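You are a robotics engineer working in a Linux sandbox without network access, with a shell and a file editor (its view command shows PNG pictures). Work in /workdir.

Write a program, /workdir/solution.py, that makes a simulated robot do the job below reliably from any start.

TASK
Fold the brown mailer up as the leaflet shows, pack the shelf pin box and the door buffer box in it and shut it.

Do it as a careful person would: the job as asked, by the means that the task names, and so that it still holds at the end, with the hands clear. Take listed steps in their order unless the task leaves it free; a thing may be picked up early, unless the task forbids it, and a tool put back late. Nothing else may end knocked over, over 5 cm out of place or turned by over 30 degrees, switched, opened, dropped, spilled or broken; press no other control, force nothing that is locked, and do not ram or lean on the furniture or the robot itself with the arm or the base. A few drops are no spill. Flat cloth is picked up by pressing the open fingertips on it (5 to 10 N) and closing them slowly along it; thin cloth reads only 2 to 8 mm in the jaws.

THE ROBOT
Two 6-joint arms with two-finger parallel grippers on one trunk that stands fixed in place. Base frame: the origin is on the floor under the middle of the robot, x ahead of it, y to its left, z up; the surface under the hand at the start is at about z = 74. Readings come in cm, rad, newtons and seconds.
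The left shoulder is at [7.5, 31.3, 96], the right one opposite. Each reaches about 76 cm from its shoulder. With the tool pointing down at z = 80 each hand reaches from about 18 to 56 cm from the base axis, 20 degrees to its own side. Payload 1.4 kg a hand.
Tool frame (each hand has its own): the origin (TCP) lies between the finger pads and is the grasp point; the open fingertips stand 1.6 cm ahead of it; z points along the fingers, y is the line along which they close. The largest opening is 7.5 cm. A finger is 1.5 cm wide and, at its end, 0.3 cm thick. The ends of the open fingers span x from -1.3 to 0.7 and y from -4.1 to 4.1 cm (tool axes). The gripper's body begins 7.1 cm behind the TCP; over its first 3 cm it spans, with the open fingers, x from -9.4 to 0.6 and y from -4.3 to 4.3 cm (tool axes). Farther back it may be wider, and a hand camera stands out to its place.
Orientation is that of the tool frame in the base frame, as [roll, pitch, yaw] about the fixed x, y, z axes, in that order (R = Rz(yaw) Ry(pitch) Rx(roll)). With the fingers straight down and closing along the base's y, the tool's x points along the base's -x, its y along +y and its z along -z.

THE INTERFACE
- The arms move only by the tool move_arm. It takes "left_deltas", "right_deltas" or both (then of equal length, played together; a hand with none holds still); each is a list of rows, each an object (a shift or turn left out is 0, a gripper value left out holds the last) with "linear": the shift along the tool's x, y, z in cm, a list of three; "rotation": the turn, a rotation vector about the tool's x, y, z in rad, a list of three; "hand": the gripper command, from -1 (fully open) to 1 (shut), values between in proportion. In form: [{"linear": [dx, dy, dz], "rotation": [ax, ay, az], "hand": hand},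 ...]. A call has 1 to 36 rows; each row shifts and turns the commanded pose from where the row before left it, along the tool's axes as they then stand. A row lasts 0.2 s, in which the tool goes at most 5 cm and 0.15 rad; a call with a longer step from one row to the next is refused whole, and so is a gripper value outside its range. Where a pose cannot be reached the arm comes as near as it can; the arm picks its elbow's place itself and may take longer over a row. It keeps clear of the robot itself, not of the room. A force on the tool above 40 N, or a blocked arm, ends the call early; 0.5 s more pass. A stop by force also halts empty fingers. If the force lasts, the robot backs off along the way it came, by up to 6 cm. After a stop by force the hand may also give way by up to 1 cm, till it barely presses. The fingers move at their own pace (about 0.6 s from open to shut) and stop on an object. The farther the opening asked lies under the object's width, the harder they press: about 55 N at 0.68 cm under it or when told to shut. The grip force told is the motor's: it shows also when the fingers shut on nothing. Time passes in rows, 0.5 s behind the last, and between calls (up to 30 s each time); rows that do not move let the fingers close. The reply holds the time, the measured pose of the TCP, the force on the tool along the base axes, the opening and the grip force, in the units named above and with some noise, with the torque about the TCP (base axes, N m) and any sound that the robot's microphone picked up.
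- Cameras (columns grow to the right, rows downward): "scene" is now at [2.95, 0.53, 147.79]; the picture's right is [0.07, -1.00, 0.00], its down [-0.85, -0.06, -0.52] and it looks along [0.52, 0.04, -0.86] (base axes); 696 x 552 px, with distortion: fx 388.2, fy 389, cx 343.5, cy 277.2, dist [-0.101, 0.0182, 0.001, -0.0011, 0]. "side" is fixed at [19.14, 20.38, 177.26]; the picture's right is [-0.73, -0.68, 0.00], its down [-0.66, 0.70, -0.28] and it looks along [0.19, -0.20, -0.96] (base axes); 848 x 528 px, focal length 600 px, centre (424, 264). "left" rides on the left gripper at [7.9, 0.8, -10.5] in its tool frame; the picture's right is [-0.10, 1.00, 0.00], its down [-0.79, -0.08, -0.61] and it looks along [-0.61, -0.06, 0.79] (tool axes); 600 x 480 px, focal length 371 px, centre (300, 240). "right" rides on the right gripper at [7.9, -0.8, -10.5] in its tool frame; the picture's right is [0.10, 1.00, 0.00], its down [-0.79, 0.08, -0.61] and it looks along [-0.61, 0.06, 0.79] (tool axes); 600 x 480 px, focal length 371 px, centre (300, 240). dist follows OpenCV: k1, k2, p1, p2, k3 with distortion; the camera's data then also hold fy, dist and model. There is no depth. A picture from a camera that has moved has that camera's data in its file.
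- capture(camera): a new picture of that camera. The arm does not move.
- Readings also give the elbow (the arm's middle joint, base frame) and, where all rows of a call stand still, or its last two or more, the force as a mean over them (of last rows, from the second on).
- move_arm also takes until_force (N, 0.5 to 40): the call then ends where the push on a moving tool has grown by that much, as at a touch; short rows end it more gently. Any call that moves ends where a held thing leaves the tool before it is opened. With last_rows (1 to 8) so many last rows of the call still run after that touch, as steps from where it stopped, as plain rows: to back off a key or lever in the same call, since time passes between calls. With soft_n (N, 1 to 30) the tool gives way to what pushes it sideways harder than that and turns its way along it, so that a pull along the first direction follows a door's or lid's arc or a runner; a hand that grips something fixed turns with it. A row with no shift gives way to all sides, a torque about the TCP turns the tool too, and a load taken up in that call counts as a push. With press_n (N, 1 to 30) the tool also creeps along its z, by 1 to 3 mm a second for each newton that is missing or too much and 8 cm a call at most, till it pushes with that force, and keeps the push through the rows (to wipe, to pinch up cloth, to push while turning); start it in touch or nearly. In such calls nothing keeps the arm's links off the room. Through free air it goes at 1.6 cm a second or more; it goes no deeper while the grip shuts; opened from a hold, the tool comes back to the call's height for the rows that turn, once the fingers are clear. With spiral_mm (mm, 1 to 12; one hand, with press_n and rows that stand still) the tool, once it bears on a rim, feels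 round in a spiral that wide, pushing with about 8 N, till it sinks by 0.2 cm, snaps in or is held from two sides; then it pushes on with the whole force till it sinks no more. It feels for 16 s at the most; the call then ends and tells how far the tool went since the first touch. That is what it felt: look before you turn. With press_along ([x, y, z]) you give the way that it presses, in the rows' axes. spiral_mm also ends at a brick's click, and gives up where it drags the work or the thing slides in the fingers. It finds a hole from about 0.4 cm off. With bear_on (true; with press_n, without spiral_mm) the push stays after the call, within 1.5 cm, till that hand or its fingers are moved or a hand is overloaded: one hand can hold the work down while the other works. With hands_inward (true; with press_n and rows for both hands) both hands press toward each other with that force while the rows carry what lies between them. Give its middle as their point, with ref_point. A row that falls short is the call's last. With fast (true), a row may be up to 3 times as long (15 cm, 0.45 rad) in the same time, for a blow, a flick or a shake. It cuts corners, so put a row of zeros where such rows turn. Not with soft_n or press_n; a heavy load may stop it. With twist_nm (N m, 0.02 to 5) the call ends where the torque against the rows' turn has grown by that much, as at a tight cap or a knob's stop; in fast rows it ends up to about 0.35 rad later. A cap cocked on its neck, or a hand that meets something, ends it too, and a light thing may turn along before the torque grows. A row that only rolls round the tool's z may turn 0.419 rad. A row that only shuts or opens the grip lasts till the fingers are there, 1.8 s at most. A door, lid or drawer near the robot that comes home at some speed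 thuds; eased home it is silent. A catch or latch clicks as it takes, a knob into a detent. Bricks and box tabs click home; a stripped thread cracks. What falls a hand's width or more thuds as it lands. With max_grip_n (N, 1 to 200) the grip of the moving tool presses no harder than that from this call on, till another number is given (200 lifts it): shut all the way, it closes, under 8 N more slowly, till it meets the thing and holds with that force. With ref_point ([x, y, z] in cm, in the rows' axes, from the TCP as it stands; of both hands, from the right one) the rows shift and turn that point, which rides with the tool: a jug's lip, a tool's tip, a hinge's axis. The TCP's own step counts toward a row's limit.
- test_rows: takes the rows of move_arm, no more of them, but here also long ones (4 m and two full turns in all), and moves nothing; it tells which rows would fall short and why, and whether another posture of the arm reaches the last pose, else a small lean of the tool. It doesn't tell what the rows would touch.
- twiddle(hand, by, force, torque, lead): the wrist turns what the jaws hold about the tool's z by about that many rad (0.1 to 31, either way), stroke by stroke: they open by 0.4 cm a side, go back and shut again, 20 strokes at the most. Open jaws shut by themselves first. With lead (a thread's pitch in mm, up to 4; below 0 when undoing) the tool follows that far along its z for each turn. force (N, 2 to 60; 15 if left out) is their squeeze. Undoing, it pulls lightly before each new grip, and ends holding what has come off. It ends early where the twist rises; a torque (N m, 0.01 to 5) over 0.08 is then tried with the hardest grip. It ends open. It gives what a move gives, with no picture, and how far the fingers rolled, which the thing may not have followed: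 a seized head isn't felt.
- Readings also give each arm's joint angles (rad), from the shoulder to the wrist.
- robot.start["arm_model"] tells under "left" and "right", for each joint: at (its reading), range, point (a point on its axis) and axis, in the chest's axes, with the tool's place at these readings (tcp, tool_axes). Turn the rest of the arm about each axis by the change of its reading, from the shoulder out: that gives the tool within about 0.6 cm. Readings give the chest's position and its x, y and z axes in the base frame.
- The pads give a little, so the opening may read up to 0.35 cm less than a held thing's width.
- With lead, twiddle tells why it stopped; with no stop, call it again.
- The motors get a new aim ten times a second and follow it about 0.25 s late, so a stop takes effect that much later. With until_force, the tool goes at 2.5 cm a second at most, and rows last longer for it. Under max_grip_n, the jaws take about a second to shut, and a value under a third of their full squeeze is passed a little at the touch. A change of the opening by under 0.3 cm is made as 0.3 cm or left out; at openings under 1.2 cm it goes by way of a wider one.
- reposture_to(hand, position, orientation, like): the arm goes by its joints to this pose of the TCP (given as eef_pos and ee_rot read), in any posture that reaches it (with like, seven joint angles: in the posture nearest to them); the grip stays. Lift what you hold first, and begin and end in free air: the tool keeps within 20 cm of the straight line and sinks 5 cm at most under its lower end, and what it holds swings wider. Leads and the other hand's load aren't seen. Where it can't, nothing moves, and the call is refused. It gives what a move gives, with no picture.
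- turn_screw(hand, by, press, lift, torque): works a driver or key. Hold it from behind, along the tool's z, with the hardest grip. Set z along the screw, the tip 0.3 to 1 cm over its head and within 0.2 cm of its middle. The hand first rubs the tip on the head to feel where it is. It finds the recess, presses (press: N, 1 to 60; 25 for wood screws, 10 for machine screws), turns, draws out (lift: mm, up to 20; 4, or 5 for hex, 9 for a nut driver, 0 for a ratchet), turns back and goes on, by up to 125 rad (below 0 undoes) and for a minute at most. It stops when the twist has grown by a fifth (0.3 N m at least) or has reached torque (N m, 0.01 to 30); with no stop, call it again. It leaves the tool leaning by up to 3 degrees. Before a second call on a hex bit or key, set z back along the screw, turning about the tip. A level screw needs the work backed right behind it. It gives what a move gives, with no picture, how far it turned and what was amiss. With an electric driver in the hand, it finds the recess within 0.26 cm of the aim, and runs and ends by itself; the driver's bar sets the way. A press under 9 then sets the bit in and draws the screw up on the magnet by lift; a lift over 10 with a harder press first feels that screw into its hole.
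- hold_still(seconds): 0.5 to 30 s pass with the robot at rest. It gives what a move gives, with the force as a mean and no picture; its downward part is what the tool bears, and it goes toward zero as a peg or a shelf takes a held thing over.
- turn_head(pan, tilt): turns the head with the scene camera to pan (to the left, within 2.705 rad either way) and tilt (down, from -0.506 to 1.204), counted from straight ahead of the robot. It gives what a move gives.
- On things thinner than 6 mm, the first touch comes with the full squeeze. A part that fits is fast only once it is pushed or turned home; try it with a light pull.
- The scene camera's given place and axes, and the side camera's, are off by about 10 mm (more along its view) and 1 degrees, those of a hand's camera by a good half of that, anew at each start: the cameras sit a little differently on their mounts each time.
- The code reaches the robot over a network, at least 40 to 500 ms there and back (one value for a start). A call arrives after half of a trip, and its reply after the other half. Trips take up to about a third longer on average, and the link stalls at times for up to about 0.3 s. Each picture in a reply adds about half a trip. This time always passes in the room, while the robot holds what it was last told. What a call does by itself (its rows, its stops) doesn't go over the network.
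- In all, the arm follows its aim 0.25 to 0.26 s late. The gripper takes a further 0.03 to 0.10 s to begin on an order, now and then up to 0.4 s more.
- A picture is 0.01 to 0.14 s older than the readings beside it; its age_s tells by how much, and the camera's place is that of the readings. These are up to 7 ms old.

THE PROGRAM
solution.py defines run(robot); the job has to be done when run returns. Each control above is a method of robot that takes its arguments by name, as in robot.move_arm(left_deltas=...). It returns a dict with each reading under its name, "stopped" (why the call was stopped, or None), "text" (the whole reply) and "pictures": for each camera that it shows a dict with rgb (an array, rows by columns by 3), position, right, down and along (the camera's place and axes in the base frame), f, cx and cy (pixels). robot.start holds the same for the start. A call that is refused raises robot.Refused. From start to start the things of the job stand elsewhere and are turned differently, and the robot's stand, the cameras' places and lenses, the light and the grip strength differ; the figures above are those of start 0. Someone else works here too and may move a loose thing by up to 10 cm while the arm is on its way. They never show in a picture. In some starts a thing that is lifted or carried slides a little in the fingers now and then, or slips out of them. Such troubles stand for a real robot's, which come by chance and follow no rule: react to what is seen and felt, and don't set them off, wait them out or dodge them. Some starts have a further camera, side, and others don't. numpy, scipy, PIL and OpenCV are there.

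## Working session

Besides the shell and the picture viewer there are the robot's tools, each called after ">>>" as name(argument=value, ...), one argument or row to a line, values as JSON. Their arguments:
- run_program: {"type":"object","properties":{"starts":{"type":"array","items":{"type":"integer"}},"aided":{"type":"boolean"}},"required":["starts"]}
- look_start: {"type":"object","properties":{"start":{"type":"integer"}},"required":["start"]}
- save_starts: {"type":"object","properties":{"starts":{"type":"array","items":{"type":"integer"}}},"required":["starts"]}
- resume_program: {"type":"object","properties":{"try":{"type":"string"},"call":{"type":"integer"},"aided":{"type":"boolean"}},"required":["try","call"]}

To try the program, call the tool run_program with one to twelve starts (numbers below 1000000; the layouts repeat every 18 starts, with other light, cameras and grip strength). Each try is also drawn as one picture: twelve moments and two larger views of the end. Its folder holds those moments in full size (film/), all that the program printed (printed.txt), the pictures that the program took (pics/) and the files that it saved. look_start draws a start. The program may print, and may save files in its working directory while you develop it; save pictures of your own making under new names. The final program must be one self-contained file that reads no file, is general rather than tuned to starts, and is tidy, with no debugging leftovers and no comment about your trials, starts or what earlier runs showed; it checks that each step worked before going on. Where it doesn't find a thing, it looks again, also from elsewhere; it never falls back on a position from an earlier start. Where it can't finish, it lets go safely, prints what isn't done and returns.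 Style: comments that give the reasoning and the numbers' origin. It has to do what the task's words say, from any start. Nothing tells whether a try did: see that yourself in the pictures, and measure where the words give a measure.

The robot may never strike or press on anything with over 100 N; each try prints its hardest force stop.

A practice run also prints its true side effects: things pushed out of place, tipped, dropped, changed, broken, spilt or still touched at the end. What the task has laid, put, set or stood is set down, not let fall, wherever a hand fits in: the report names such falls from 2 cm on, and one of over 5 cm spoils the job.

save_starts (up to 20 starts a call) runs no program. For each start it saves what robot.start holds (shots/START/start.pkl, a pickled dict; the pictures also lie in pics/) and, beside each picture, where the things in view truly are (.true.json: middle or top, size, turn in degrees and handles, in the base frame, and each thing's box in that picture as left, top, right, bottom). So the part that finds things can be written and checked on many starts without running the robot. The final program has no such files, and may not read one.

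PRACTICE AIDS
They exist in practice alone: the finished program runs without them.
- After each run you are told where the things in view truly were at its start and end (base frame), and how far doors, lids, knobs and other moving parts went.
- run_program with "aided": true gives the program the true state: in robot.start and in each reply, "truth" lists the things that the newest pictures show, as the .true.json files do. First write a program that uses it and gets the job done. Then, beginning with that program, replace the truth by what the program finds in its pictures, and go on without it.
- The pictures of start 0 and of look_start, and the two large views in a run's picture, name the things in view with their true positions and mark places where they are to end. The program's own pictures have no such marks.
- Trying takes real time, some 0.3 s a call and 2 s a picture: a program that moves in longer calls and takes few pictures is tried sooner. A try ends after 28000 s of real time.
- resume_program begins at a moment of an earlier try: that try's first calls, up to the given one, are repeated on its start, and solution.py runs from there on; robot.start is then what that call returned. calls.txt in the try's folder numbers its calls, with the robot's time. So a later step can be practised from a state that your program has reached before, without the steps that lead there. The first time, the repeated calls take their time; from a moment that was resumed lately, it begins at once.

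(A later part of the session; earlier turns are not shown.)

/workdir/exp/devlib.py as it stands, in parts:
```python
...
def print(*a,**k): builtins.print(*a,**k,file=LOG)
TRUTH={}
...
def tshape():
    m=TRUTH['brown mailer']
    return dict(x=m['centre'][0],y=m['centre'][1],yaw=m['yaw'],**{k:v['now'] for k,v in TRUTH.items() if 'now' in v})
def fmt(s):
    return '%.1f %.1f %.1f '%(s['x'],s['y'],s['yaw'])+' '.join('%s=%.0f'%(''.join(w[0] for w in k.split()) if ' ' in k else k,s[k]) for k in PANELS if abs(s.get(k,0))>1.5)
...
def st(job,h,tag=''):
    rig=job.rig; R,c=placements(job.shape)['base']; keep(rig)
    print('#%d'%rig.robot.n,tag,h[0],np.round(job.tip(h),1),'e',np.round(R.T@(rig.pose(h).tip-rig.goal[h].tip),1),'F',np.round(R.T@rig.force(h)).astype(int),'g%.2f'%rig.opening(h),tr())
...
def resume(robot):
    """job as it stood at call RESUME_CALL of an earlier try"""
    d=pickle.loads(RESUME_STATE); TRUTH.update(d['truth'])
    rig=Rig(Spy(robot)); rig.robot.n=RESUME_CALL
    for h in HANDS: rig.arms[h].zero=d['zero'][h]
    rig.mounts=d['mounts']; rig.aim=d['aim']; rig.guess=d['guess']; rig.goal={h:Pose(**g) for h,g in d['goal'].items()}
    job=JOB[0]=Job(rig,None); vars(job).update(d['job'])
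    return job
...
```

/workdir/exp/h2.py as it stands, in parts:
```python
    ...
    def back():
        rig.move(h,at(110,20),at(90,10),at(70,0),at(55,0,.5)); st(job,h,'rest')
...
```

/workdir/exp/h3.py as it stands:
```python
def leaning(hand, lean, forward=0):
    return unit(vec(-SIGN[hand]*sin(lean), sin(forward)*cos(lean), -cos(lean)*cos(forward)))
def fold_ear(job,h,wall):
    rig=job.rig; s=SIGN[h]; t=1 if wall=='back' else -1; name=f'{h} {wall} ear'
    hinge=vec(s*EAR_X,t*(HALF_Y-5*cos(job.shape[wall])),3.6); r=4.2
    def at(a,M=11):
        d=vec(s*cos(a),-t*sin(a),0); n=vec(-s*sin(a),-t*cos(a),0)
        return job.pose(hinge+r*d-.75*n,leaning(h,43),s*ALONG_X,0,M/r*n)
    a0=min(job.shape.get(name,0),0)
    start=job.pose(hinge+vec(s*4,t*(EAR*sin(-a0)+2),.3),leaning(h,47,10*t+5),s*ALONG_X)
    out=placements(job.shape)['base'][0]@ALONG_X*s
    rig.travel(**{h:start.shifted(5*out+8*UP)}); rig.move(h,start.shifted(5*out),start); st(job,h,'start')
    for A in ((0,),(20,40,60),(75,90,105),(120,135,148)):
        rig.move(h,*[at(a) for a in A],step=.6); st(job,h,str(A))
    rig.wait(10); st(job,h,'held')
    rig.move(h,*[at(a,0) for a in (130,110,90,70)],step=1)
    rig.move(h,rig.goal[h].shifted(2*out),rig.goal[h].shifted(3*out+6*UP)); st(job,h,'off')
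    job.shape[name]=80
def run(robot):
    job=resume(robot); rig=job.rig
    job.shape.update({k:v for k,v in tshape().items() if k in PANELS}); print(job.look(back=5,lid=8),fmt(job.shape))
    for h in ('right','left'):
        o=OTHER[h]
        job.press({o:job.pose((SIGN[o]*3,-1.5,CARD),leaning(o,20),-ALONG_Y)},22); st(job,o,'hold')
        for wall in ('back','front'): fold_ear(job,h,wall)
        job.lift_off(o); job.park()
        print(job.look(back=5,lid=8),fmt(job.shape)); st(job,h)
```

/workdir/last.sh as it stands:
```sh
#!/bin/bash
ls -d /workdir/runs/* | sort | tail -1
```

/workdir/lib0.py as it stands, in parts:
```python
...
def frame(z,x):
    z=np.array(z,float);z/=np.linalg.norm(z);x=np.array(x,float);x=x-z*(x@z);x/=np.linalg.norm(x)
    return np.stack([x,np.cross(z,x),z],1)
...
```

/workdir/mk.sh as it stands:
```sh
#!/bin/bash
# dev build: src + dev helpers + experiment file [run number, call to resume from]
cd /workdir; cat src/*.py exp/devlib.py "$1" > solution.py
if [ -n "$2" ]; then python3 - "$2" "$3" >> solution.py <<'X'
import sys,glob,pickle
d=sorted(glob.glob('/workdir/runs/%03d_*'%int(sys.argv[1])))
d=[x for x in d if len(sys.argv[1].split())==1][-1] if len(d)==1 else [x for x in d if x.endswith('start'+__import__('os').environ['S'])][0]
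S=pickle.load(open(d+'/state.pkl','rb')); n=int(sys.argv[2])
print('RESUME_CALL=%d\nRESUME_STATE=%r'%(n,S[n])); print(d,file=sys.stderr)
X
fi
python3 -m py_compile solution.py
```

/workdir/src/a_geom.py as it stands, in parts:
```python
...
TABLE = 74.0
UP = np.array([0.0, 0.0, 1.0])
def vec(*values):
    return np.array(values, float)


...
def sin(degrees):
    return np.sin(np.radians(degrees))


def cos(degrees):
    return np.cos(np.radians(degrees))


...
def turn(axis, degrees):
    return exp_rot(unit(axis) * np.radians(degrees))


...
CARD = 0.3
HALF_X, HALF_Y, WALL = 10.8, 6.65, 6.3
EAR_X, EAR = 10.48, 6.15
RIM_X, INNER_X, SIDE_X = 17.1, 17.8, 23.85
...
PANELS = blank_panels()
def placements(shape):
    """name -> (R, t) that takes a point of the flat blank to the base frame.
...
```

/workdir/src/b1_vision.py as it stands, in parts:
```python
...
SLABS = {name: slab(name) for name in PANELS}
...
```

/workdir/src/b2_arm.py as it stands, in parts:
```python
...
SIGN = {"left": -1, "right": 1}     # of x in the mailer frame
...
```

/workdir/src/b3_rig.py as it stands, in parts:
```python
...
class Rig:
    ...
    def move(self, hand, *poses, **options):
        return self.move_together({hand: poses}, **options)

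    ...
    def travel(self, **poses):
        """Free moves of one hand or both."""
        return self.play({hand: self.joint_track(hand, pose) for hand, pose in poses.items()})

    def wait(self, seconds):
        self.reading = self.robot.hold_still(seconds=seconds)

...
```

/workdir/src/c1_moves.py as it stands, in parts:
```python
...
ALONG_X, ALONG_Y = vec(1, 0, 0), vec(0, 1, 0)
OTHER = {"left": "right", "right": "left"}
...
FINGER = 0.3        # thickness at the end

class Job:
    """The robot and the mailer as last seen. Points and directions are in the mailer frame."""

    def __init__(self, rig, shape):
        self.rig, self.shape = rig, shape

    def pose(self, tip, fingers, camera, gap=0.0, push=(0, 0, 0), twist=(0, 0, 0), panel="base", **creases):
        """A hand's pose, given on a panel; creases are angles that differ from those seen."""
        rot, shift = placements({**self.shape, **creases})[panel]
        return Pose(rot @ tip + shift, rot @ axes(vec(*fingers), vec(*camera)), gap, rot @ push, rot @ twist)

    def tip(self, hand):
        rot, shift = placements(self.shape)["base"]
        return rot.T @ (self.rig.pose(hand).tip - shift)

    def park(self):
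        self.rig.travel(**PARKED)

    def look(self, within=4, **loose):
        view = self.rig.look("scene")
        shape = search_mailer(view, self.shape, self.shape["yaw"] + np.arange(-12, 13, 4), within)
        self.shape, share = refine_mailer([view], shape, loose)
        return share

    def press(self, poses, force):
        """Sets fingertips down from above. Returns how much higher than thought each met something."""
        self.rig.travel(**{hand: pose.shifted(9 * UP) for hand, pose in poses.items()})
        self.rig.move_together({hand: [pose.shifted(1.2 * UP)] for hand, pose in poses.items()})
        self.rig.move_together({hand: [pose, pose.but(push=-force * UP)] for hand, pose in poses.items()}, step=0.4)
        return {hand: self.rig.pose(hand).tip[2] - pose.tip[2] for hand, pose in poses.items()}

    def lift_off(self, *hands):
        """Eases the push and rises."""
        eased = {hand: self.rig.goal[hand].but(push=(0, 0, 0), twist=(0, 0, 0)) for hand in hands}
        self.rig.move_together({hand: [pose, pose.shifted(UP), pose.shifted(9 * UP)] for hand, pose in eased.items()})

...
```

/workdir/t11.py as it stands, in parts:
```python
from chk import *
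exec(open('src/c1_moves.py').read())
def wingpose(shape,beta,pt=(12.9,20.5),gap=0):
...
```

```bash
cd /workdir; ./mk.sh exp/h3.py 36 108; python3 dry.py
```

```text
press:649<run:796 n=10 card 0.1 lbody/left wing
fold_ear:784<run:797 n=6 fing 0.3 r/right wing
fold_ear:786<run:797 n=12 fing 0.5 r/right wing
lift_off:655<run:798 n=11 card 0.1 lbody/left wing
park:637<run:798 n=16 marg 4.3 lj4
press:648<run:796 n=4 card 0.7 rbody/right wing
press:649<run:796 n=10 card 0.0 rbody/right wing
lift_off:655<run:798 n=11 card 0.0 rbody/right wing
park:637<run:798 n=16 marg 4.3 lj4
dry ok, about 95 s/workdir/runs/036_start4
```

```bash
cd /workdir; sed -i 's/(SIGN\[o\]\*3,-1.5,CARD),leaning(o,20)/(SIGN[o]*3,-2.5,CARD),leaning(o,15,10)/' exp/h3.py; ./mk.sh exp/h3.py 36 108; python3 dry.py
```

```text
fold_ear:784<run:797 n=6 fing 0.3 r/right wing
fold_ear:786<run:797 n=12 fing 0.5 r/right wing
park:637<run:798 n=16 marg 4.3 lj4
park:637<run:798 n=16 marg 4.3 lj4
dry ok, about 95 s/workdir/runs/036_start4
```

>>> resume_program(
  try="036_start4",
  call=108,
  aided=true,
)

```text
start 4: the program ran to its end; ended at 474 s after 49 calls; force stops 0; side effects: none; picture: runs/037_start4/film.png
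truly, at the start (base frame, cm): brown mailer middle [30.3, -1.3, 74.1], turned -91.0 degrees; shelf pin box middle [39.8, 30.0, 74.9], turned -76.0 degrees; brown mailer inside top [30.7, -1.3, 74.3], turned -91.0 degrees; door buffer box middle [21.1, -36.4, 74.9], turned 23.0 degrees; brown mailer left outer wall middle [30.6, 12.7, 74.1], turned to 0.0 degrees (shut 90.0, open 0.0); brown mailer right outer wall middle [29.9, -15.3, 74.1], turned to 0.0 degrees (shut 90.0, open 0.0); brown mailer left wall top middle [30.7, 16.2, 74.1], turned to 0.0 degrees (shut 90.0, open 0.0); brown mailer right wall top middle [29.8, -18.8, 74.1], turned to 0.0 degrees (shut 90.0, open 0.0); brown mailer left inner wall middle [30.8, 19.6, 74.1], turned to 0.0 degrees (shut 90.0, open 0.0); brown mailer right back ear middle [39.6, -15.0, 74.1], turned to 0.0 degrees (shut 90.0, open 0.0); brown mailer left back ear middle [40.3, 12.0, 74.1], turned to 0.0 degrees (shut 90.0, open 0.0); brown mailer right inner wall middle [29.7, -22.2, 74.1], turned to 0.0 degrees (shut 90.0, open 0.0); brown mailer left front ear middle [20.9, 12.4, 74.1], turned to -0.0 degrees (shut 90.0, open 0.0); brown mailer right front ear middle [20.3, -14.5, 74.1], turned to -0.0 degrees (shut 90.0, open 0.0); brown mailer back wall middle [40.1, -1.5, 74.1], turned to -0.0 degrees (shut 90.0, open 0.0); brown mailer front wall middle [20.5, -1.0, 74.1], turned to 0.0 degrees (shut 90.0, open 0.0)
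truly, at the end (base frame, cm): brown mailer middle [43.9, -0.9, 74.2], turned -91.0 degrees; shelf pin box middle [39.8, 30.0, 74.9], turned -76.0 degrees; brown mailer inside top [44.3, -0.9, 74.3], turned -91.0 degrees; door buffer box middle [21.1, -36.4, 74.9], turned 23.0 degrees; brown mailer right inner wall middle [43.6, -21.8, 74.4], turned to -0.0 degrees (shut 90.0, open 0.0); brown mailer right front ear middle [37.4, -14.3, 77.2], turned to 4.6 degrees (shut 90.0, open 0.0); brown mailer left inner wall middle [44.2, 20.0, 74.2], turned to 0.0 degrees (shut 90.0, open 0.0); brown mailer left front ear middle [37.9, 12.7, 77.2], turned to 4.8 degrees (shut 90.0, open 0.0); brown mailer right wall top middle [43.6, -18.4, 74.2], turned to 1.2 degrees (shut 90.0, open 0.0)
truly, parts that move: brown mailer left outer wall turns from 90 (shut) to 0 (open) degrees: 0 at the start, -3.4 to 0.6 on the way, 0 at the end; brown mailer right outer wall turns from 90 (shut) to 0 (open) degrees: 0 at the start, -0.3 to 0.9 on the way, 0.7 at the end; brown mailer left wall top turns from 90 (shut) to 0 (open) degrees: 0 at the start, 0 to 2.7 on the way, 1.2 at the end; brown mailer right wall top turns from 90 (shut) to 0 (open) degrees: 0 at the start, 0 to 1.3 on the way, 1.2 at the end; brown mailer left inner wall turns from 90 (shut) to 0 (open) degrees: 0 at the start, 0 to 0 on the way, 0 at the end; brown mailer right back ear turns from 90 (shut) to 0 (open) degrees: 0 at the start, -35.1 to 140.3 on the way, 82.7 at the end; brown mailer left back ear turns from 90 (shut) to 0 (open) degrees: 0 at the start, -35.1 to 132 on the way, 76.2 at the end; brown mailer right inner wall turns from 90 (shut) to 0 (open) degrees: 0 at the start, 0 to 0 on the way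, -0 at the end
```

```bash
cd /workdir; cat $(./last.sh)/log.txt | cut -c1-170
```

```text
0.8 40.8 -0.4 -91.5 front=93 back=81 lid=-48 rfe=-41 rbe=-28 rw=20 lfe=-41 lbe=-28
#112 hold l [-2.8 -2.7  0.3] e [ 0.2 -0.2  0. ] F [-1  0 25] g0.00 T 41.9 -0.9 -92.0 front=93 back=80 lid=-43 rfe=-41 rbe=-28 rw=20 lfe=-41 lbe=-28
#114 start r [14.4 10.6  4.2] e [-0.1 -0.   0.3] F [ 1 -1  2] g0.00 T 41.9 -0.9 -92.0 front=93 back=80 lid=-43 rfe=-41 rbe=-28 rw=20 lfe=-41 lbe=-28
#115 (0,) r [14.4  5.9  3.8] e [-0.3 -0.7  0.2] F [ 0 -3  1] g0.00 T 41.9 -0.9 -92.0 front=93 back=82 lid=-43 rfe=-41 rbe=26 rw=20 lfe=-41 lbe=-28
#116 (20, 40, 60) r [12.7  2.   3.8] e [-0.5 -0.6  0.2] F [ 1  5 -3] g0.00 T 41.9 -0.9 -92.0 front=93 back=80 lid=-43 rfe=-41 rbe=72 rw=20 lfe=-41 lbe=-28
#117 (75, 90, 105) r [9.7 1.6 4.2] e [-0.4  0.   0.6] F [ 0 -1 -1] g0.00 T 41.9 -0.9 -92.0 front=93 back=80 lid=-43 rfe=-41 rbe=103 rw=20 lfe=-41 lbe=-28
#118 (120, 135, 148) r [6.9 3.7 4.3] e [-0.4  0.7  0.7] F [2 0 1] g0.00 T 41.9 -0.9 -92.0 front=93 back=80 lid=-44 rfe=-41 rbe=140 rw=20 lfe=-41 lbe=-28
#119 held r [6.9 3.6 4.2] e [-0.4  0.6  0.6] F [0 0 0] g0.00 T 41.9 -0.9 -92.0 front=93 back=80 lid=-44 rfe=-41 rbe=140 rw=20 lfe=-41 lbe=-28
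#121 off r [15.7  2.2  9.3] e [ 0.1  0.  -0.3] F [-1  1 -2] g0.00 T 41.9 -0.9 -92.0 front=93 back=80 lid=-44 rfe=-41 rbe=83 rw=20 lfe=-41 lbe=-28
#123 start r [ 14.4 -12.9   4.1] e [-0.   0.   0.2] F [-1 -1  0] g0.00 T 41.9 -0.9 -92.0 front=93 back=80 lid=-44 rfe=-41 rbe=83 rw=20 lfe=-41 lbe=-28
#124 (0,) r [14.4 -6.8  4. ] e [-0.3  0.8  0.4] F [ 1  1 -1] g0.00 T 41.9 -0.9 -92.0 front=94 back=80 lid=-44 rfe=2 rbe=83 rw=20 lfe=-41 lbe=-28
#125 (20, 40, 60) r [14.1 -5.6  3.6] e [ 0.8 -1.9  0. ] F [13 -8 12] g0.00 T 41.9 -0.9 -92.0 front=95 back=80 lid=-44 rfe=26 rbe=83 rw=20 lfe=-41 lbe=-28
#126 (75, 90, 105) r [12.2 -5.1  2.9] e [ 2.1 -2.4 -0.7] F [16 -8 10] g0.00 T 42.6 -0.2 -88.0 front=95 back=80 lid=-44 rfe=27 rbe=83 rw=20 lfe=-41 lbe=-27
#127 (120, 135, 148) r [10.6 -5.9  2.7] e [ 3.2 -1.9 -0.9] F [23  2 14] g0.00 T 42.7 0.2 -88.0 front=94 back=80 lid=-44 rfe=27 rbe=83 rw=20 lfe=-41 lbe=-27
#128 held r [10.5 -5.8  2.7] e [ 3.2 -1.8 -0.9] F [21  1 14] g0.00 T 42.7 0.2 -88.0 front=94 back=80 lid=-44 rfe=26 rbe=83 rw=20 lfe=-41 lbe=-27
#130 off r [15.5 -3.2  9.6] e [-0.1 -0.   0. ] F [ 0  0 -3] g0.00 T 43.0 0.2 -86.0 front=93 back=80 lid=-44 rfe=5 rbe=83 rw=20 lfe=-41 lbe=-28
0.82398753894081 41.9 0.5 -86.1 front=93 back=80 lid=-48 rfe=80 rbe=80 rw=20 lfe=-41 lbe=-28
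#133  r [ 44.8 -22.7  26. ] e [-0.3  0.3 -0. ] F [-1 -1 -2] g7.50 T 42.9 0.1 -86.0 front=93 back=78 lid=-44 rfe=5 rbe=83 rw=20 lfe=-41 lbe=-28
#136 hold r [ 2.9 -2.6  0.3] e [-0.1 -0.1  0. ] F [ 1 -1 20] g0.00 T 43.0 0.1 -86.0 front=93 back=80 lid=-44 rfe=5 rbe=83 rw=20 lfe=-41 lbe=-28
#138 start l [-14.3  10.6   4.1] e [ 0.2 -0.   0.2] F [-1 -4  2] g0.00 T 43.0 0.1 -86.0 front=93 back=80 lid=-44 rfe=5 rbe=83 rw=20 lfe=-41 lbe=-28
#139 (0,) l [-14.5   5.7   3.6] e [ 0.2 -0.8  0. ] F [-1  2  0] g0.00 T 43.0 0.1 -86.0 front=93 back=83 lid=-44 rfe=5 rbe=83 rw=20 lfe=-41 lbe=27
#140 (20, 40, 60) l [-12.7   1.9   3.8] e [ 0.5 -0.6  0.2] F [-1  5 -2] g0.00 T 42.9 0.1 -86.0 front=93 back=77 lid=-44 rfe=5 rbe=83 rw=20 lfe=-41 lbe=73
#141 (75, 90, 105) l [-9.5  1.2  4. ] e [ 0.6 -0.3  0.4] F [-2 -5  2] g0.00 T 42.9 0.1 -86.0 front=93 back=62 lid=-44 rfe=5 rbe=83 rw=20 lfe=-41 lbe=97
#142 (120, 135, 148) l [-6.9  3.6  4.1] e [0.4 0.7 0.5] F [-1 -3  0] g0.00 T 42.9 0.1 -86.0 front=93 back=62 lid=-44 rfe=5 rbe=83 rw=20 lfe=-41 lbe=132
#143 held l [-6.9  3.6  4.1] e [0.4 0.7 0.5] F [-2 -2  1] g0.00 T 42.9 0.1 -86.0 front=93 back=62 lid=-44 rfe=5 rbe=83 rw=20 lfe=-41 lbe=132
#145 off l [-15.6   1.9   9.4] e [ 0.  -0.1 -0.2] F [ 0  0 -1] g0.00 T 42.9 0.1 -86.0 front=93 back=62 lid=-44 rfe=5 rbe=83 rw=20 lfe=-41 lbe=76
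#147 start l [-14.1 -13.    4.2] e [ 0.4 -0.1  0.3] F [-1  1  2] g0.00 T 42.9 0.1 -86.0 front=93 back=62 lid=-44 rfe=5 rbe=83 rw=20 lfe=-41 lbe=76
#148 (0,) l [-14.5  -7.    3.7] e [0.2 0.6 0.1] F [ 0 -3  2] g0.00 T 42.9 0.1 -86.0 front=94 back=62 lid=-44 rfe=5 rbe=83 rw=20 lbe=76
#149 (20, 40, 60) l [-13.9  -5.4   3.3] e [-0.6 -1.8 -0.3] F [-7 -8  6] g0.00 T 43.0 0.1 -87.0 front=98 back=62 lid=-44 rfe=5 rbe=83 rw=20 lfe=25 lbe=76 lo=-2
#150 (75, 90, 105) l [-12.2  -5.    2.7] e [-2.1 -2.3 -0.9] F [-15  -5   8] g0.00 T 43.5 -0.4 -89.0 front=101 back=63 lid=-44 rfe=5 rbe=83 rw=20 lfe=26 lbe=76 lo=-3 lr=3
#151 (120, 135, 148) l [-10.4  -6.4   2.3] e [-3.1 -2.4 -1.3] F [-22   0  11] g0.00 T 43.7 -1.0 -90.0 front=95 back=63 lid=-44 rfe=5 rbe=83 rw=20 lfe=25 lbe=76
#152 held l [-10.4  -6.5   2.3] e [-3.1 -2.4 -1.3] F [-19  -1  10] g0.00 T 43.7 -1.1 -90.0 front=95 back=63 lid=-44 rfe=5 rbe=83 rw=20 lfe=25 lbe=76
#154 off l [-15.6  -3.5   9.2] e [-0.  -0.3 -0.4] F [ 0  0 -3] g0.00 T 43.9 -1.0 -91.0 front=93 back=63 lid=-44 rfe=5 rbe=83 rw=20 lfe=5 lbe=76
0.8394039735099338 42.9 -0.6 -90.6 front=93 back=73 lid=-52 rfe=80 rbe=80 rw=20 lfe=80 lbe=80
#157  l [-46.2 -21.6  25.7] e [ 0.1 -0.2 -0.3] F [ 0  1 -2] g7.50 T 43.9 -0.9 -91.0 front=93 back=63 lid=-44 rfe=5 rbe=83 rw=20 lfe=5 lbe=76
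```

```bash
cd /workdir
python3 - <<'X'
s=open('exp/h3.py').read()
s=s[:s.index('def run')]+'''
def run(robot):
    job=resume(robot); rig=job.rig
    job.shape.update({k:v for k,v in tshape().items() if k in PANELS}); print(job.look(back=5,lid=8),fmt(job.shape))
    for h in ('right','left'):
        o=OTHER[h]
        job.press({o:job.pose((SIGN[o]*3,-2.5,CARD),leaning(o,20,10),-ALONG_Y)},22); st(job,o,'hold')
        if h=='right':
            P=lambda y,z,f=0: job.pose((5,y,z),leaning(h,35),ALONG_X,0,(0,f,0))
            rig.travel(right=P(-4.5,12)); rig.move(h,P(-4.5,4.6),P(-6.3,4.6),P(-8.9,4.3,-3),step=.7); st(job,h,'out')
            rig.move(h,P(-5,4.8),P(-5,12)); st(job,h,'rest'); job.shape['front']=TRUTH['front']['now']
        fold_ear(job,h,'front')
        job.lift_off(o); job.park()
        print(job.look(back=5,lid=8),fmt(job.shape)); st(job,h)
'''
s=s.replace("st(job,h,str(A))","st(job,h,str(A)) if A[-1] in(60,148) else 0").replace("; st(job,h,'held')","")
open('exp/h4.py','w').write(s)
X
./mk.sh exp/h4.py 37 157; python3 dry.py
```

```text
run:800 n=18 fing 0.2 r/front
run:801 n=5 fing 0.2 r/front
park:637<run:803 n=16 marg 4.3 lj4
press:649<run:797 n=10 card 0.7 rbody/right front ear
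lift_off:655<run:803 n=11 card 0.7 rbody/right front ear
park:637<run:803 n=16 marg 4.3 lj4
dry ok, about 69 s/workdir/runs/037_start4
```

>>> resume_program(
  try="037_start4",
  call=157,
  aided=true,
)

```text
start 4: the program ran to its end; ended at 575 s after 34 calls; force stops 0; side effects: none; picture: runs/038_start4/film.png
truly, at the start (base frame, cm): brown mailer middle [30.3, -1.3, 74.1], turned -91.0 degrees; shelf pin box middle [39.8, 30.0, 74.9], turned -76.0 degrees; brown mailer inside top [30.7, -1.3, 74.3], turned -91.0 degrees; door buffer box middle [21.1, -36.4, 74.9], turned 23.0 degrees; brown mailer left outer wall middle [30.6, 12.7, 74.1], turned to 0.0 degrees (shut 90.0, open 0.0); brown mailer right outer wall middle [29.9, -15.3, 74.1], turned to 0.0 degrees (shut 90.0, open 0.0); brown mailer left wall top middle [30.7, 16.2, 74.1], turned to 0.0 degrees (shut 90.0, open 0.0); brown mailer right wall top middle [29.8, -18.8, 74.1], turned to 0.0 degrees (shut 90.0, open 0.0); brown mailer left inner wall middle [30.8, 19.6, 74.1], turned to 0.0 degrees (shut 90.0, open 0.0); brown mailer right back ear middle [39.6, -15.0, 74.1], turned to 0.0 degrees (shut 90.0, open 0.0); brown mailer left back ear middle [40.3, 12.0, 74.1], turned to 0.0 degrees (shut 90.0, open 0.0); brown mailer right inner wall middle [29.7, -22.2, 74.1], turned to 0.0 degrees (shut 90.0, open 0.0); brown mailer left front ear middle [20.9, 12.4, 74.1], turned to -0.0 degrees (shut 90.0, open 0.0); brown mailer right front ear middle [20.3, -14.5, 74.1], turned to -0.0 degrees (shut 90.0, open 0.0); brown mailer back wall middle [40.1, -1.5, 74.1], turned to -0.0 degrees (shut 90.0, open 0.0); brown mailer front wall middle [20.5, -1.0, 74.1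], turned to 0.0 degrees (shut 90.0, open 0.0)
truly, at the end (base frame, cm): brown mailer middle [43.8, -1.0, 74.1], turned -90.0 degrees; shelf pin box middle [39.8, 30.0, 74.9], turned -76.0 degrees; brown mailer inside top [44.2, -1.0, 74.3], turned -90.0 degrees; door buffer box middle [21.1, -36.4, 74.9], turned 23.0 degrees; brown mailer right inner wall middle [43.7, -21.9, 74.3], turned to -0.0 degrees (shut 90.0, open 0.0); brown mailer right front ear middle [36.3, -14.5, 77.1], turned to 0.9 degrees (shut 90.0, open 0.0); brown mailer left inner wall middle [43.8, 19.9, 74.2], turned to 0.0 degrees (shut 90.0, open 0.0); brown mailer left front ear middle [36.5, 12.5, 77.1], turned to 4.0 degrees (shut 90.0, open 0.0); brown mailer right wall top middle [43.8, -18.5, 74.2], turned to 1.0 degrees (shut 90.0, open 0.0)
truly, parts that move: brown mailer left outer wall turns from 90 (shut) to 0 (open) degrees: 0 at the start, -3.4 to 0.6 on the way, 0 at the end; brown mailer right outer wall turns from 90 (shut) to 0 (open) degrees: 0 at the start, -0.3 to 0.9 on the way, 0.3 at the end; brown mailer left wall top turns from 90 (shut) to 0 (open) degrees: 0 at the start, 0 to 2.7 on the way, 1 at the end; brown mailer right wall top turns from 90 (shut) to 0 (open) degrees: 0 at the start, 0 to 1.3 on the way, 1 at the end; brown mailer left inner wall turns from 90 (shut) to 0 (open) degrees: 0 at the start, 0 to 0 on the way, 0 at the end; brown mailer right back ear turns from 90 (shut) to 0 (open) degrees: 0 at the start, -27.5 to 140.3 on the way, 82.6 at the end; brown mailer left back ear turns from 90 (shut) to 0 (open) degrees: 0 at the start, -27.8 to 132 on the way, 76.2 at the end; brown mailer right inner wall turns from 90 (shut) to 0 (open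) degrees: 0 at the start, 0 to 0 on the way, -0 at the end
```

```bash
cd /workdir; d=$(./last.sh); cat $d/log.txt | cut -c1-170; ls $d/pics; python3 - <<X
import cv2,glob
im=cv2.imread(sorted(glob.glob('$d/pics/*scene.png'))[-1]); cv2.imwrite('v/m.png',cv2.resize(im[150:400,180:520],None,fx=3,fy=3,interpolation=cv2.INTER_CUBIC))
X
```

```text
0.8544 42.8 -0.5 -90.7 front=93 back=65 lid=-47 rfe=5 rbe=83 rw=20 lfe=5 lbe=76
#161 hold l [-2.8 -2.8  0.3] e [ 0.2 -0.3 -0. ] F [-1  0 25] g0.00 T 43.9 -0.9 -91.0 front=93 back=63 lid=-44 rfe=5 rbe=83 rw=20 lfe=5 lbe=76
#163 out r [ 4.8 -9.5  4.3] e [-0.2 -0.6  0. ] F [1 0 0] g0.00 T 43.9 -0.9 -91.0 front=51 back=63 lid=-44 rfe=4 rbe=83 rw=20 lfe=4 lbe=76
#164 rest r [ 4.8 -5.2 12.1] e [-0.2 -0.2  0.1] F [ 1  1 -2] g0.00 T 43.9 -0.9 -91.0 front=74 back=63 lid=-44 rfe=4 rbe=83 rw=20 lfe=4 lbe=76
#166 start r [14.6 -7.4  3.7] e [ 0.1 -0.1 -0.2] F [ 1  3 -2] g0.00 T 43.9 -0.7 -92.0 front=74 back=63 lid=-44 rbe=83 rw=20 lfe=4 lbe=76
#168 (20, 40, 60) r [12.6 -1.5  4. ] e [-0.6  0.6  0.4] F [ 1 -4  2] g0.00 T 43.9 -0.7 -92.0 front=74 back=63 lid=-44 rbe=83 rw=20 lfe=4 lbe=76
#170 (120, 135, 148) r [ 6.8 -3.6  3.5] e [-0.5 -1.1 -0.1] F [-2 -2 -2] g0.00 T 43.9 -0.7 -92.0 front=74 back=63 lid=-44 rbe=83 rw=20 lfe=4 lbe=76
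#173 off r [15.4 -1.7  9.3] e [-0.2 -0.1 -0.3] F [-1  0 -2] g0.00 T 43.9 -0.7 -92.0 front=74 back=63 lid=-44 rbe=83 rw=20 lfe=4 lbe=76
0.864 42.8 -0.3 -91.5 front=74 back=66 lid=-47 rfe=80 rbe=83 rw=20 lfe=5 lbe=76
#176  r [ 45.9 -19.4  26. ] e [-0.3  0.2  0. ] F [ 0  1 -1] g7.50 T 43.9 -0.7 -92.0 front=74 back=63 lid=-44 rbe=83 rw=20 lfe=4 lbe=76
#179 hold r [ 2.8 -2.6  0.3] e [-0.2 -0.1  0. ] F [ 1  0 22] g0.00 T 43.9 -0.7 -92.0 front=74 back=63 lid=-44 rbe=83 rw=20 lfe=4 lbe=76
#181 start l [-16.7  -7.3   2.6] e [-2.2 -0.1 -1.3] F [-9  4  0] g0.00 T 43.8 -1.0 -90.0 front=73 back=63 lid=-44 rbe=83 rw=20 lfe=7 lbe=76
#183 (20, 40, 60) l [-12.7  -1.5   4. ] e [0.5 0.6 0.4] F [-1 -4  1] g0.00 T 43.8 -1.0 -90.0 front=74 back=63 lid=-44 rbe=83 rw=20 lfe=4 lbe=76
#185 (120, 135, 148) l [-6.9 -3.7  3.5] e [ 0.4 -1.3 -0.1] F [ 0  4 -2] g0.00 T 43.8 -1.0 -90.0 front=74 back=63 lid=-44 rbe=83 rw=20 lfe=4 lbe=76
#188 off l [-15.4  -1.8   9.4] e [ 0.2 -0.2 -0.2] F [ 1  1 -2] g0.00 T 43.8 -1.0 -90.0 front=74 back=63 lid=-44 rbe=83 rw=20 lfe=4 lbe=76
0.8355263157894737 42.7 -0.6 -89.9 front=74 back=67 lid=-48 rfe=80 rbe=83 rw=20 lfe=80 lbe=76
#191  l [-46.7 -20.7  25.9] e [-0.1 -0.1 -0.1] F [ 1  0 -2] g7.50 T 43.8 -1.0 -90.0 front=74 back=63 lid=-44 rbe=83 rw=20 lfe=4 lbe=76
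203_scene.json
203_scene.png
204_scene.json
204_scene.png
224_scene.json
224_scene.png
240_scene.json
240_scene.png
```

View /workdir/v/m.png

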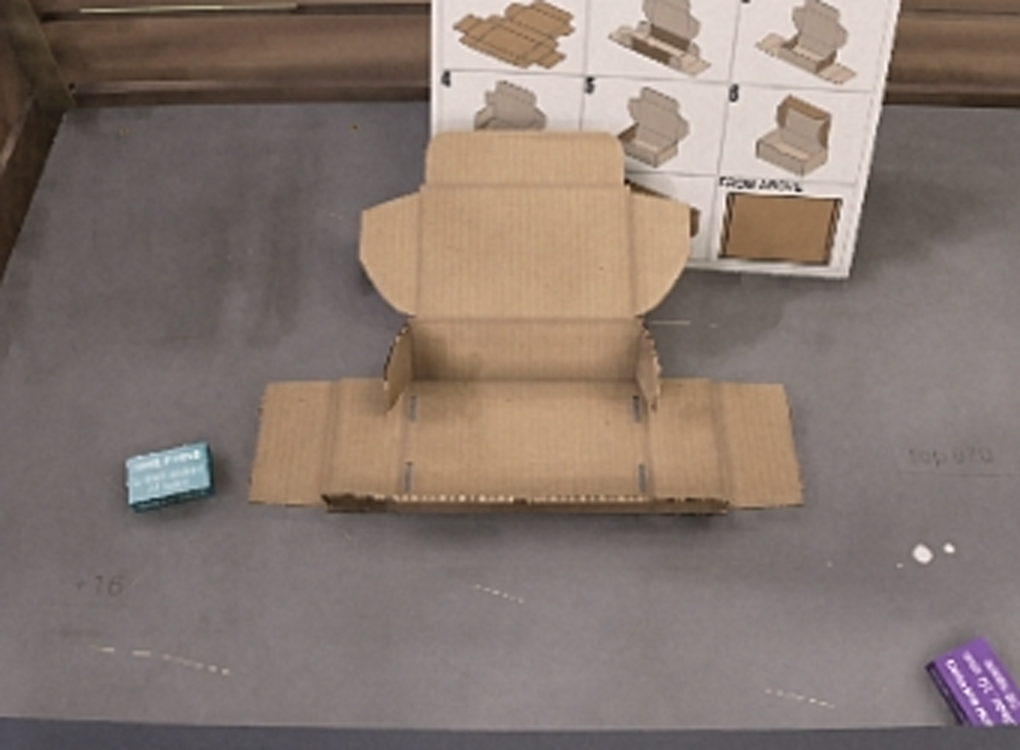

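```bash
cd /workdir; python3 - <<'X'
s=open('src/c1_moves.py').read()
s=s.replace('''

class Job:''','''

def leaning(hand, outward, forward=0):
    """The fingers' direction when the hand leans to its own side, and points forward from below it."""
    return vec(-SIGN[hand] * sin(outward), cos(outward) * sin(forward), -cos(outward) * cos(forward))


class Job:''')
s=s.replace('''    def tip(self, hand):''','''    def frame(self, panel, **creases):
        """(R, t) that takes a point of the flat blank to the mailer frame."""
        rot, shift = placements({**self.shape, **creases, "x": 0, "y": 0, "yaw": 0})[panel]
        return rot, shift - TABLE * UP

    def shifted(self, pose, *by):
        return pose.shifted(turn(UP, self.shape["yaw"]) @ by)

    def tip(self, hand):''')
open('src/c1_moves.py','w').write(s)
X
cat > src/c2_fold.py <<'X'


# ---------------------------------------------------------------- the folds

# Moment under which a crease gives way, N cm; about 2 for each cm of its length.
YIELD = {"wall": 42, "lid": 39, "side": 26, "wing": 24, "ear": 11}


def hold_base(job, hand, x=3, y=-2.5):
    job.press({hand: job.pose((SIGN[hand] * x, y, CARD), leaning(hand, 20, 10), -ALONG_Y)}, 22)


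def fold_ear(job, hand, wall):
    """Sweeps an ear round with the closed fingers, far past its place, as it springs back."""
    rig, s, t, ear = job.rig, SIGN[hand], 1 if wall == "back" else -1, f"{hand} {wall} ear"
    radius, height = 4.2, 3.6

    def at(angle, moment=YIELD["ear"]):
        # At a lean of 43 degrees the fingers' slanting edge stands upright, like a rod.
        rot, shift = job.frame(ear, **{ear: angle})
        tip = rot @ vec(s * (EAR_X + radius), t * (HALF_Y + height), -0.6) + shift
        return job.pose(tip, leaning(hand, 43), s * ALONG_X, push=rot[:, 2] * moment / radius)

    rot, shift = job.frame(ear)
    behind = np.max(t * (SLABS[ear] @ rot.T + shift)[:, 1]) + 1.8
    start = job.pose((s * (EAR_X + radius), t * behind, height), leaning(hand, 45, 5), s * ALONG_X)
    rig.travel(**{hand: job.shifted(start, 5 * s, 0, 8)})
    rig.move(hand, job.shifted(start, 5 * s, 0, 0), start)
    st(job,hand,'start')
    rig.move(hand, *[at(angle) for angle in np.linspace(0, 150, 10)], step=0.6)
    st(job,hand,'over')
    rig.wait(10)
    rig.move(hand, *[at(angle, 0) for angle in (130, 110, 90, 65)], step=1)
    rig.move(hand, job.shifted(rig.goal[hand], 2 * s, 0, 0), job.shifted(rig.goal[hand], 3 * s, 0, 6))
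    job.shape[ear] = 80
    st(job,hand,'off')


def on_front_wall(job, angle, moment=YIELD["wall"], depth=1.5, clear=0):
    """The right hand's closed fingers behind the front wall, depth cm from its edge."""
    along, normal, crease = vec(0, -cos(angle), sin(angle)), vec(0, sin(angle), cos(angle)), vec(5, -HALF_Y, CARD / 2)
    if angle <= 90:
        edge = crease + WALL * along
        tip = edge - vec(0, 0.65 + clear, min(depth, edge[2] - 0.2))
        # While the wall lies low only friction lifts it, which takes a push toward the crease.
        push = moment / WALL * (normal - along * np.interp(angle, [20, 60], [1.05, 0]))
    else:
        tip = crease + (WALL - depth) * along - normal * CARD / 2 - 0.5 * sin(angle) * ALONG_Y
        push = moment / (WALL - depth) * normal
    fingers = leaning("right", np.interp(angle, [20, 110], [10, 33]), np.interp(angle, [20, 60], [5, 0]))
    return job.pose(tip, fingers, ALONG_X, push=push)


def overbend_front_wall(job):
    rig, rest = job.rig, job.shape["front"]
    start = on_front_wall(job, rest, 0, clear=1.8)
    rig.travel(right=start.shifted(9 * UP))
    rig.move("right", start)
    rig.move("right", *[on_front_wall(job, angle) for angle in np.linspace(rest, 135, 12)], step=0.5)
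    st(job,'right','135')
    rig.move("right", on_front_wall(job, 142, 60), step=0.3)
    st(job,'right','142')
    rig.wait(30)
    st(job,'right','held')
    rig.move("right", *[on_front_wall(job, angle, moment) for angle, moment in ((130, 30), (110, 20), (90, 10), (65, 0))])
    rig.move("right", rig.goal["right"].shifted(9 * UP))
    job.shape["front"] = 84
    st(job,'right','rest')
X
cat > exp/h5.py <<'X'
def run(robot):
    job=resume(robot); rig=job.rig
    job.shape.update({k:tshape()[k] for k in PANELS if 'ear' in k}); print(job.look(back=5,lid=8),fmt(job.shape))
    job.press({'left':job.pose((-4,2.2,CARD),leaning('left',25),-ALONG_X)},24)
    overbend_front_wall(job)
    fold_ear(job,'right','front'); job.lift_off('left'); job.park()
    print(job.look(back=5,lid=8),fmt(job.shape))
    hold_base(job,'right'); fold_ear(job,'left','front'); job.lift_off('right'); job.park()
    print(job.look(back=5,lid=8),fmt(job.shape)); rig.wait(.5); st(job,'left')
X
./mk.sh exp/h5.py 38 191; python3 dry.py
```

```text
overbend_front_wall:770<run:858 n=21 hands 2.4 
overbend_front_wall:772<run:858 n=3 hands 2.1 
overbend_front_wall:776<run:858 n=6 hands 2.3 
park:650<run:859 n=15 marg 4.3 lj4
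press:662<hold_base:721<run:861 n=10 card 0.5 rbody/right front ear
lift_off:668<run:861 n=11 card 0.5 rbody/right front ear
park:650<run:861 n=16 marg 4.3 lj4
dry ok, about 72 s/workdir/runs/038_start4
```

```bash
cd /workdir; sed -i "s/leaning('left',25)/leaning('left',33)/" exp/h5.py; sed -i 's/leaning(hand, 20, 10), -ALONG_Y)}, 22)/leaning(hand, 12, 8), -ALONG_Y)}, 22)/' src/c2_fold.py; ./mk.sh exp/h5.py 38 191; python3 dry.py
```

```text
overbend_front_wall:770<run:858 n=21 hands 3.8 
overbend_front_wall:772<run:858 n=3 hands 3.7 
overbend_front_wall:776<run:858 n=6 hands 3.8 
park:650<run:859 n=15 marg 4.3 lj4
park:650<run:861 n=16 marg 4.3 lj4
dry ok, about 72 s/workdir/runs/038_start4
```

>>> resume_program(
  try="038_start4",
  call=191,
  aided=true,
)

```text
start 4: the program ran to its end; ended at 711 s after 33 calls; force stops 0; side effects: none; picture: runs/039_start4/film.png
truly, at the start (base frame, cm): brown mailer middle [30.3, -1.3, 74.1], turned -91.0 degrees; shelf pin box middle [39.8, 30.0, 74.9], turned -76.0 degrees; brown mailer inside top [30.7, -1.3, 74.3], turned -91.0 degrees; door buffer box middle [21.1, -36.4, 74.9], turned 23.0 degrees; brown mailer left outer wall middle [30.6, 12.7, 74.1], turned to 0.0 degrees (shut 90.0, open 0.0); brown mailer right outer wall middle [29.9, -15.3, 74.1], turned to 0.0 degrees (shut 90.0, open 0.0); brown mailer left wall top middle [30.7, 16.2, 74.1], turned to 0.0 degrees (shut 90.0, open 0.0); brown mailer right wall top middle [29.8, -18.8, 74.1], turned to 0.0 degrees (shut 90.0, open 0.0); brown mailer left inner wall middle [30.8, 19.6, 74.1], turned to 0.0 degrees (shut 90.0, open 0.0); brown mailer right back ear middle [39.6, -15.0, 74.1], turned to 0.0 degrees (shut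 90.0, open 0.0); brown mailer left back ear middle [40.3, 12.0, 74.1], turned to 0.0 degrees (shut 90.0, open 0.0); brown mailer right inner wall middle [29.7, -22.2, 74.1], turned to 0.0 degrees (shut 90.0, open 0.0); brown mailer left front ear middle [20.9, 12.4, 74.1], turned to -0.0 degrees (shut 90.0, open 0.0); brown mailer right front ear middle [20.3, -14.5, 74.1], turned to -0.0 degrees (shut 90.0, open 0.0); brown mailer back wall middle [40.1, -1.5, 74.1], turned to -0.0 degrees (shut 90.0, open 0.0); brown mailer front wall middle [20.5, -1.0, 74.1], turned to 0.0 degrees (shut 90.0, open 0.0)
truly, at the end (base frame, cm): brown mailer middle [46.3, -1.9, 74.1], turned -89.0 degrees; shelf pin box middle [39.8, 30.0, 74.9], turned -76.0 degrees; brown mailer inside top [46.7, -1.9, 74.3], turned -89.0 degrees; door buffer box middle [21.1, -36.4, 74.9], turned 23.0 degrees; brown mailer right front ear middle [40.3, -15.5, 77.2], turned to 4.6 degrees (shut 90.0, open 0.0); brown mailer right inner wall middle [46.6, -22.8, 74.3], turned to 0.1 degrees (shut 90.0, open 0.0); brown mailer left inner wall middle [45.9, 19.0, 74.2], turned to 0.0 degrees (shut 90.0, open 0.0); brown mailer right wall top middle [46.6, -19.4, 74.2], turned to 1.1 degrees (shut 90.0, open 0.0)
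truly, parts that move: brown mailer left outer wall turns from 90 (shut) to 0 (open) degrees: 0 at the start, 0 to 0.8 on the way, 0 at the end; brown mailer right outer wall turns from 90 (shut) to 0 (open) degrees: 0 at the start, 0 to 0.7 on the way, 0.5 at the end; brown mailer left wall top turns from 90 (shut) to 0 (open) degrees: 0 at the start, 0 to 1.3 on the way, 1.2 at the end; brown mailer right wall top turns from 90 (shut) to 0 (open) degrees: 0 at the start, 0 to 1.2 on the way, 1.1 at the end; brown mailer left inner wall turns from 90 (shut) to 0 (open) degrees: 0 at the start, 0 to 0 on the way, 0 at the end; brown mailer right back ear turns from 90 (shut) to 0 (open) degrees: 0 at the start, 0 to 82.7 on the way, 82.5 at the end; brown mailer left back ear turns from 90 (shut) to 0 (open) degrees: 0 at the start, 0 to 76.2 on the way, 76.2 at the end; brown mailer right inner wall turns from 90 (shut) to 0 (open) degrees: 0 at the start, 0 to 0.1 on the way, 0.1 at the end
```

```bash
cd /workdir; d=$(./last.sh); cat $d/log.txt | cut -c1-170
```

```text
0.8454258675078864 42.7 -0.6 -89.9 front=74 back=67 lid=-48 rbe=83 rw=20 lfe=4 lbe=76
#198 135 r [ 5.  -1.8  4.3] e [-0.   1.9  0.6] F [ 1 -5  9] g0.00 T 43.8 -1.0 -90.0 front=143 back=63 lid=-44 rfe=-17 rbe=83 rw=20 lfe=-17 lbe=76
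#199 142 r [ 5.  -1.5  3.6] e [0.  1.7 0.4] F [ 3 -7 10] g0.00 T 43.8 -1.0 -90.0 front=149 back=63 lid=-44 rfe=-37 rbe=83 rw=20 lfe=-37 lbe=76
#200 held r [ 5.  -1.4  3.6] e [0.  1.9 0.4] F [ 1 -5  7] g0.00 T 43.8 -1.0 -90.0 front=150 back=63 lid=-44 rfe=-44 rbe=83 rw=20 lfe=-44 lbe=76
#202 rest r [  4.7 -10.1  13.3] e [-0.3 -0.2 -0.1] F [ 2  0 -2] g0.00 T 43.8 -1.0 -90.0 front=93 back=63 lid=-44 rfe=-10 rbe=83 rw=20 lfe=-10 lbe=76
#204 start r [14.5 -9.2  3.7] e [-0.2  0.   0.1] F [ 0  2 -1] g0.00 T 43.8 -1.0 -90.0 front=93 back=63 lid=-44 rfe=-10 rbe=83 rw=20 lfe=-10 lbe=76
#205 over r [10.1 -7.3  3. ] e [ 2.9 -3.  -1.1] F [18 -6  8] g0.00 T 44.2 -0.1 -91.0 front=94 back=64 lid=-44 rfe=30 rbe=83 rw=20 lfe=-10 lbe=76
#208 off r [15.7 -3.4 10. ] e [-0.2  0.1 -0. ] F [ 0  2 -2] g0.00 T 45.4 -0.6 -85.0 front=93 back=68 lid=-44 rfe=5 rbe=83 rw=20 lfe=-10 lbe=76
0.8508914100486223 44.3 -0.2 -85.1 front=84 back=69 lid=-46 rfe=80 rbe=83 rw=20 lfe=4 lbe=76
#216 start l [-14.5  -9.6   3.7] e [ 0.1 -0.4  0.1] F [-1 -2  1] g0.00 T 45.4 -0.7 -85.0 front=93 back=68 lid=-44 rfe=5 rbe=83 rw=20 lfe=-10 lbe=76
#217 over l [-10.   -5.8   3. ] e [-2.8 -1.5 -1. ] F [-17   4  11] g0.00 T 46.3 -2.0 -89.0 front=95 back=69 lid=-44 rfe=5 rbe=82 rw=20 lfe=22 lbe=76
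#220 off l [-16.   -3.9  10. ] e [-0.1 -0.4 -0.1] F [ 1  1 -3] g0.00 T 46.3 -2.0 -89.0 front=93 back=69 lid=-44 rfe=5 rbe=82 rw=20 lfe=5 lbe=76
0.8569131832797428 45.2 -1.4 -88.8 front=84 back=70 lid=-46 rfe=80 rbe=83 rw=20 lfe=80 lbe=76
#224  l [-47.8 -22.3  25.8] e [ 0.1 -0.1 -0.2] F [-2  1  1] g7.50 T 46.3 -1.9 -89.0 front=93 back=69 lid=-44 rfe=5 rbe=82 rw=20 lfe=5 lbe=76
```

```bash
cd /workdir
python3 - <<'X'
s=open('src/c2_fold.py').read()
a=s.index("    radius, height = 4.2, 3.6"); b=s.index("    rig.travel(**{hand: job.shifted(start, 5 * s, 0, 8)})")
s=s[:a]+'''    radius = 4.2

    def at(angle, moment=YIELD["ear"]):
        # Pushed high up, a front ear would tip its wall inward and dig into the side panel.
        low = np.interp(angle, [50, 110], [1, 0]) if wall == "front" else 0
        rot, shift = job.frame(ear, **{ear: angle})
        tip = rot @ vec(s * (EAR_X + radius), t * (HALF_Y + 3.5 - 2.2 * low), -0.6) + shift
        # At a lean of 43 degrees the fingers' slanting edge stands upright, like a rod.
        return job.pose(tip, leaning(hand, 43 - 4 * low, 15 * low), s * ALONG_X, push=rot[:, 2] * moment / radius)

    rot, shift = job.frame(ear)
    behind = np.max(t * (SLABS[ear] @ rot.T + shift)[:, 1]) + 1.8
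    start = job.shifted(at(0, 0), 0, t * behind - job.local(at(0).tip)[1], 0)
'''+s[b:]
s+='''

def lift_side(job, hand):
    """Catches the side panel's edge with the closed fingers and lifts it, by friction alone."""
    rig, s, outer = job.rig, SIGN[hand], f"{hand} outer"
    length = SIDE_X - HALF_X

    def at(angle, squeeze=0, lift=0, clear=0):
        along, normal = vec(s * cos(angle), 0, sin(angle)), vec(-s * sin(angle), 0, cos(angle))
        tip = vec(s * (HALF_X + FINGER + clear), 0, floor) + length * along
        return job.pose(tip, leaning(hand, 3), -ALONG_Y, push=lift * normal - squeeze * along)

    floor = 0
    floor = job.press({hand: at(0, clear=1.2)}, 4)[hand]
    st(job,hand,'down %.2f'%floor)
    rig.move(hand, at(0, 6, -3), at(0, 9, -1), at(0, 9, -1), at(0, 9, 1), step=0.4)
    st(job,hand,'in')
    for A in ((2,5),(10,15),(22,30),(40,50,60)):
        rig.move(hand, *[at(angle, np.interp(angle, [15, 50], [9, 4]), YIELD["side"] / length) for angle in A], step=0.3)
        st(job,hand,str(A))
    rig.move(hand, at(45, 1), at(30, clear=2), at(30, clear=2).shifted(6 * UP))
    st(job,hand,'off')
'''
open('src/c2_fold.py','w').write(s)
s=open('src/c1_moves.py').read()
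s=s.replace('''    def tip(self, hand):
        rot, shift = placements(self.shape)["base"]
        return rot.T @ (self.rig.pose(hand).tip - shift)
''','''    def local(self, point):
        rot, shift = placements(self.shape)["base"]
        return rot.T @ (point - shift)

    def tip(self, hand):
        return self.local(self.rig.pose(hand).tip)
''')
open('src/c1_moves.py','w').write(s)
X
cat > exp/h6.py <<'X'
def run(robot):
    job=resume(robot); rig=job.rig
    job.shape.update(front=92)
    for h in ('right','left'):
        if h=='left': hold_base(job,'right')
        fold_ear(job,h,'front'); lift_side(job,h); job.lift_off(OTHER[h]); job.park()
        job.shape[h+' outer']=20
        print(job.look(back=5,lid=8,**{h+' outer':15}),fmt(job.shape)); rig.wait(.5); st(job,'left')
X
./mk.sh exp/h6.py 39 202; python3 dry.py
```

```text
park:653<run:886 n=15 marg 4.3 lj4
park:653<run:886 n=16 marg 4.3 lj4
dry ok, about 98 s/workdir/runs/039_start4
```

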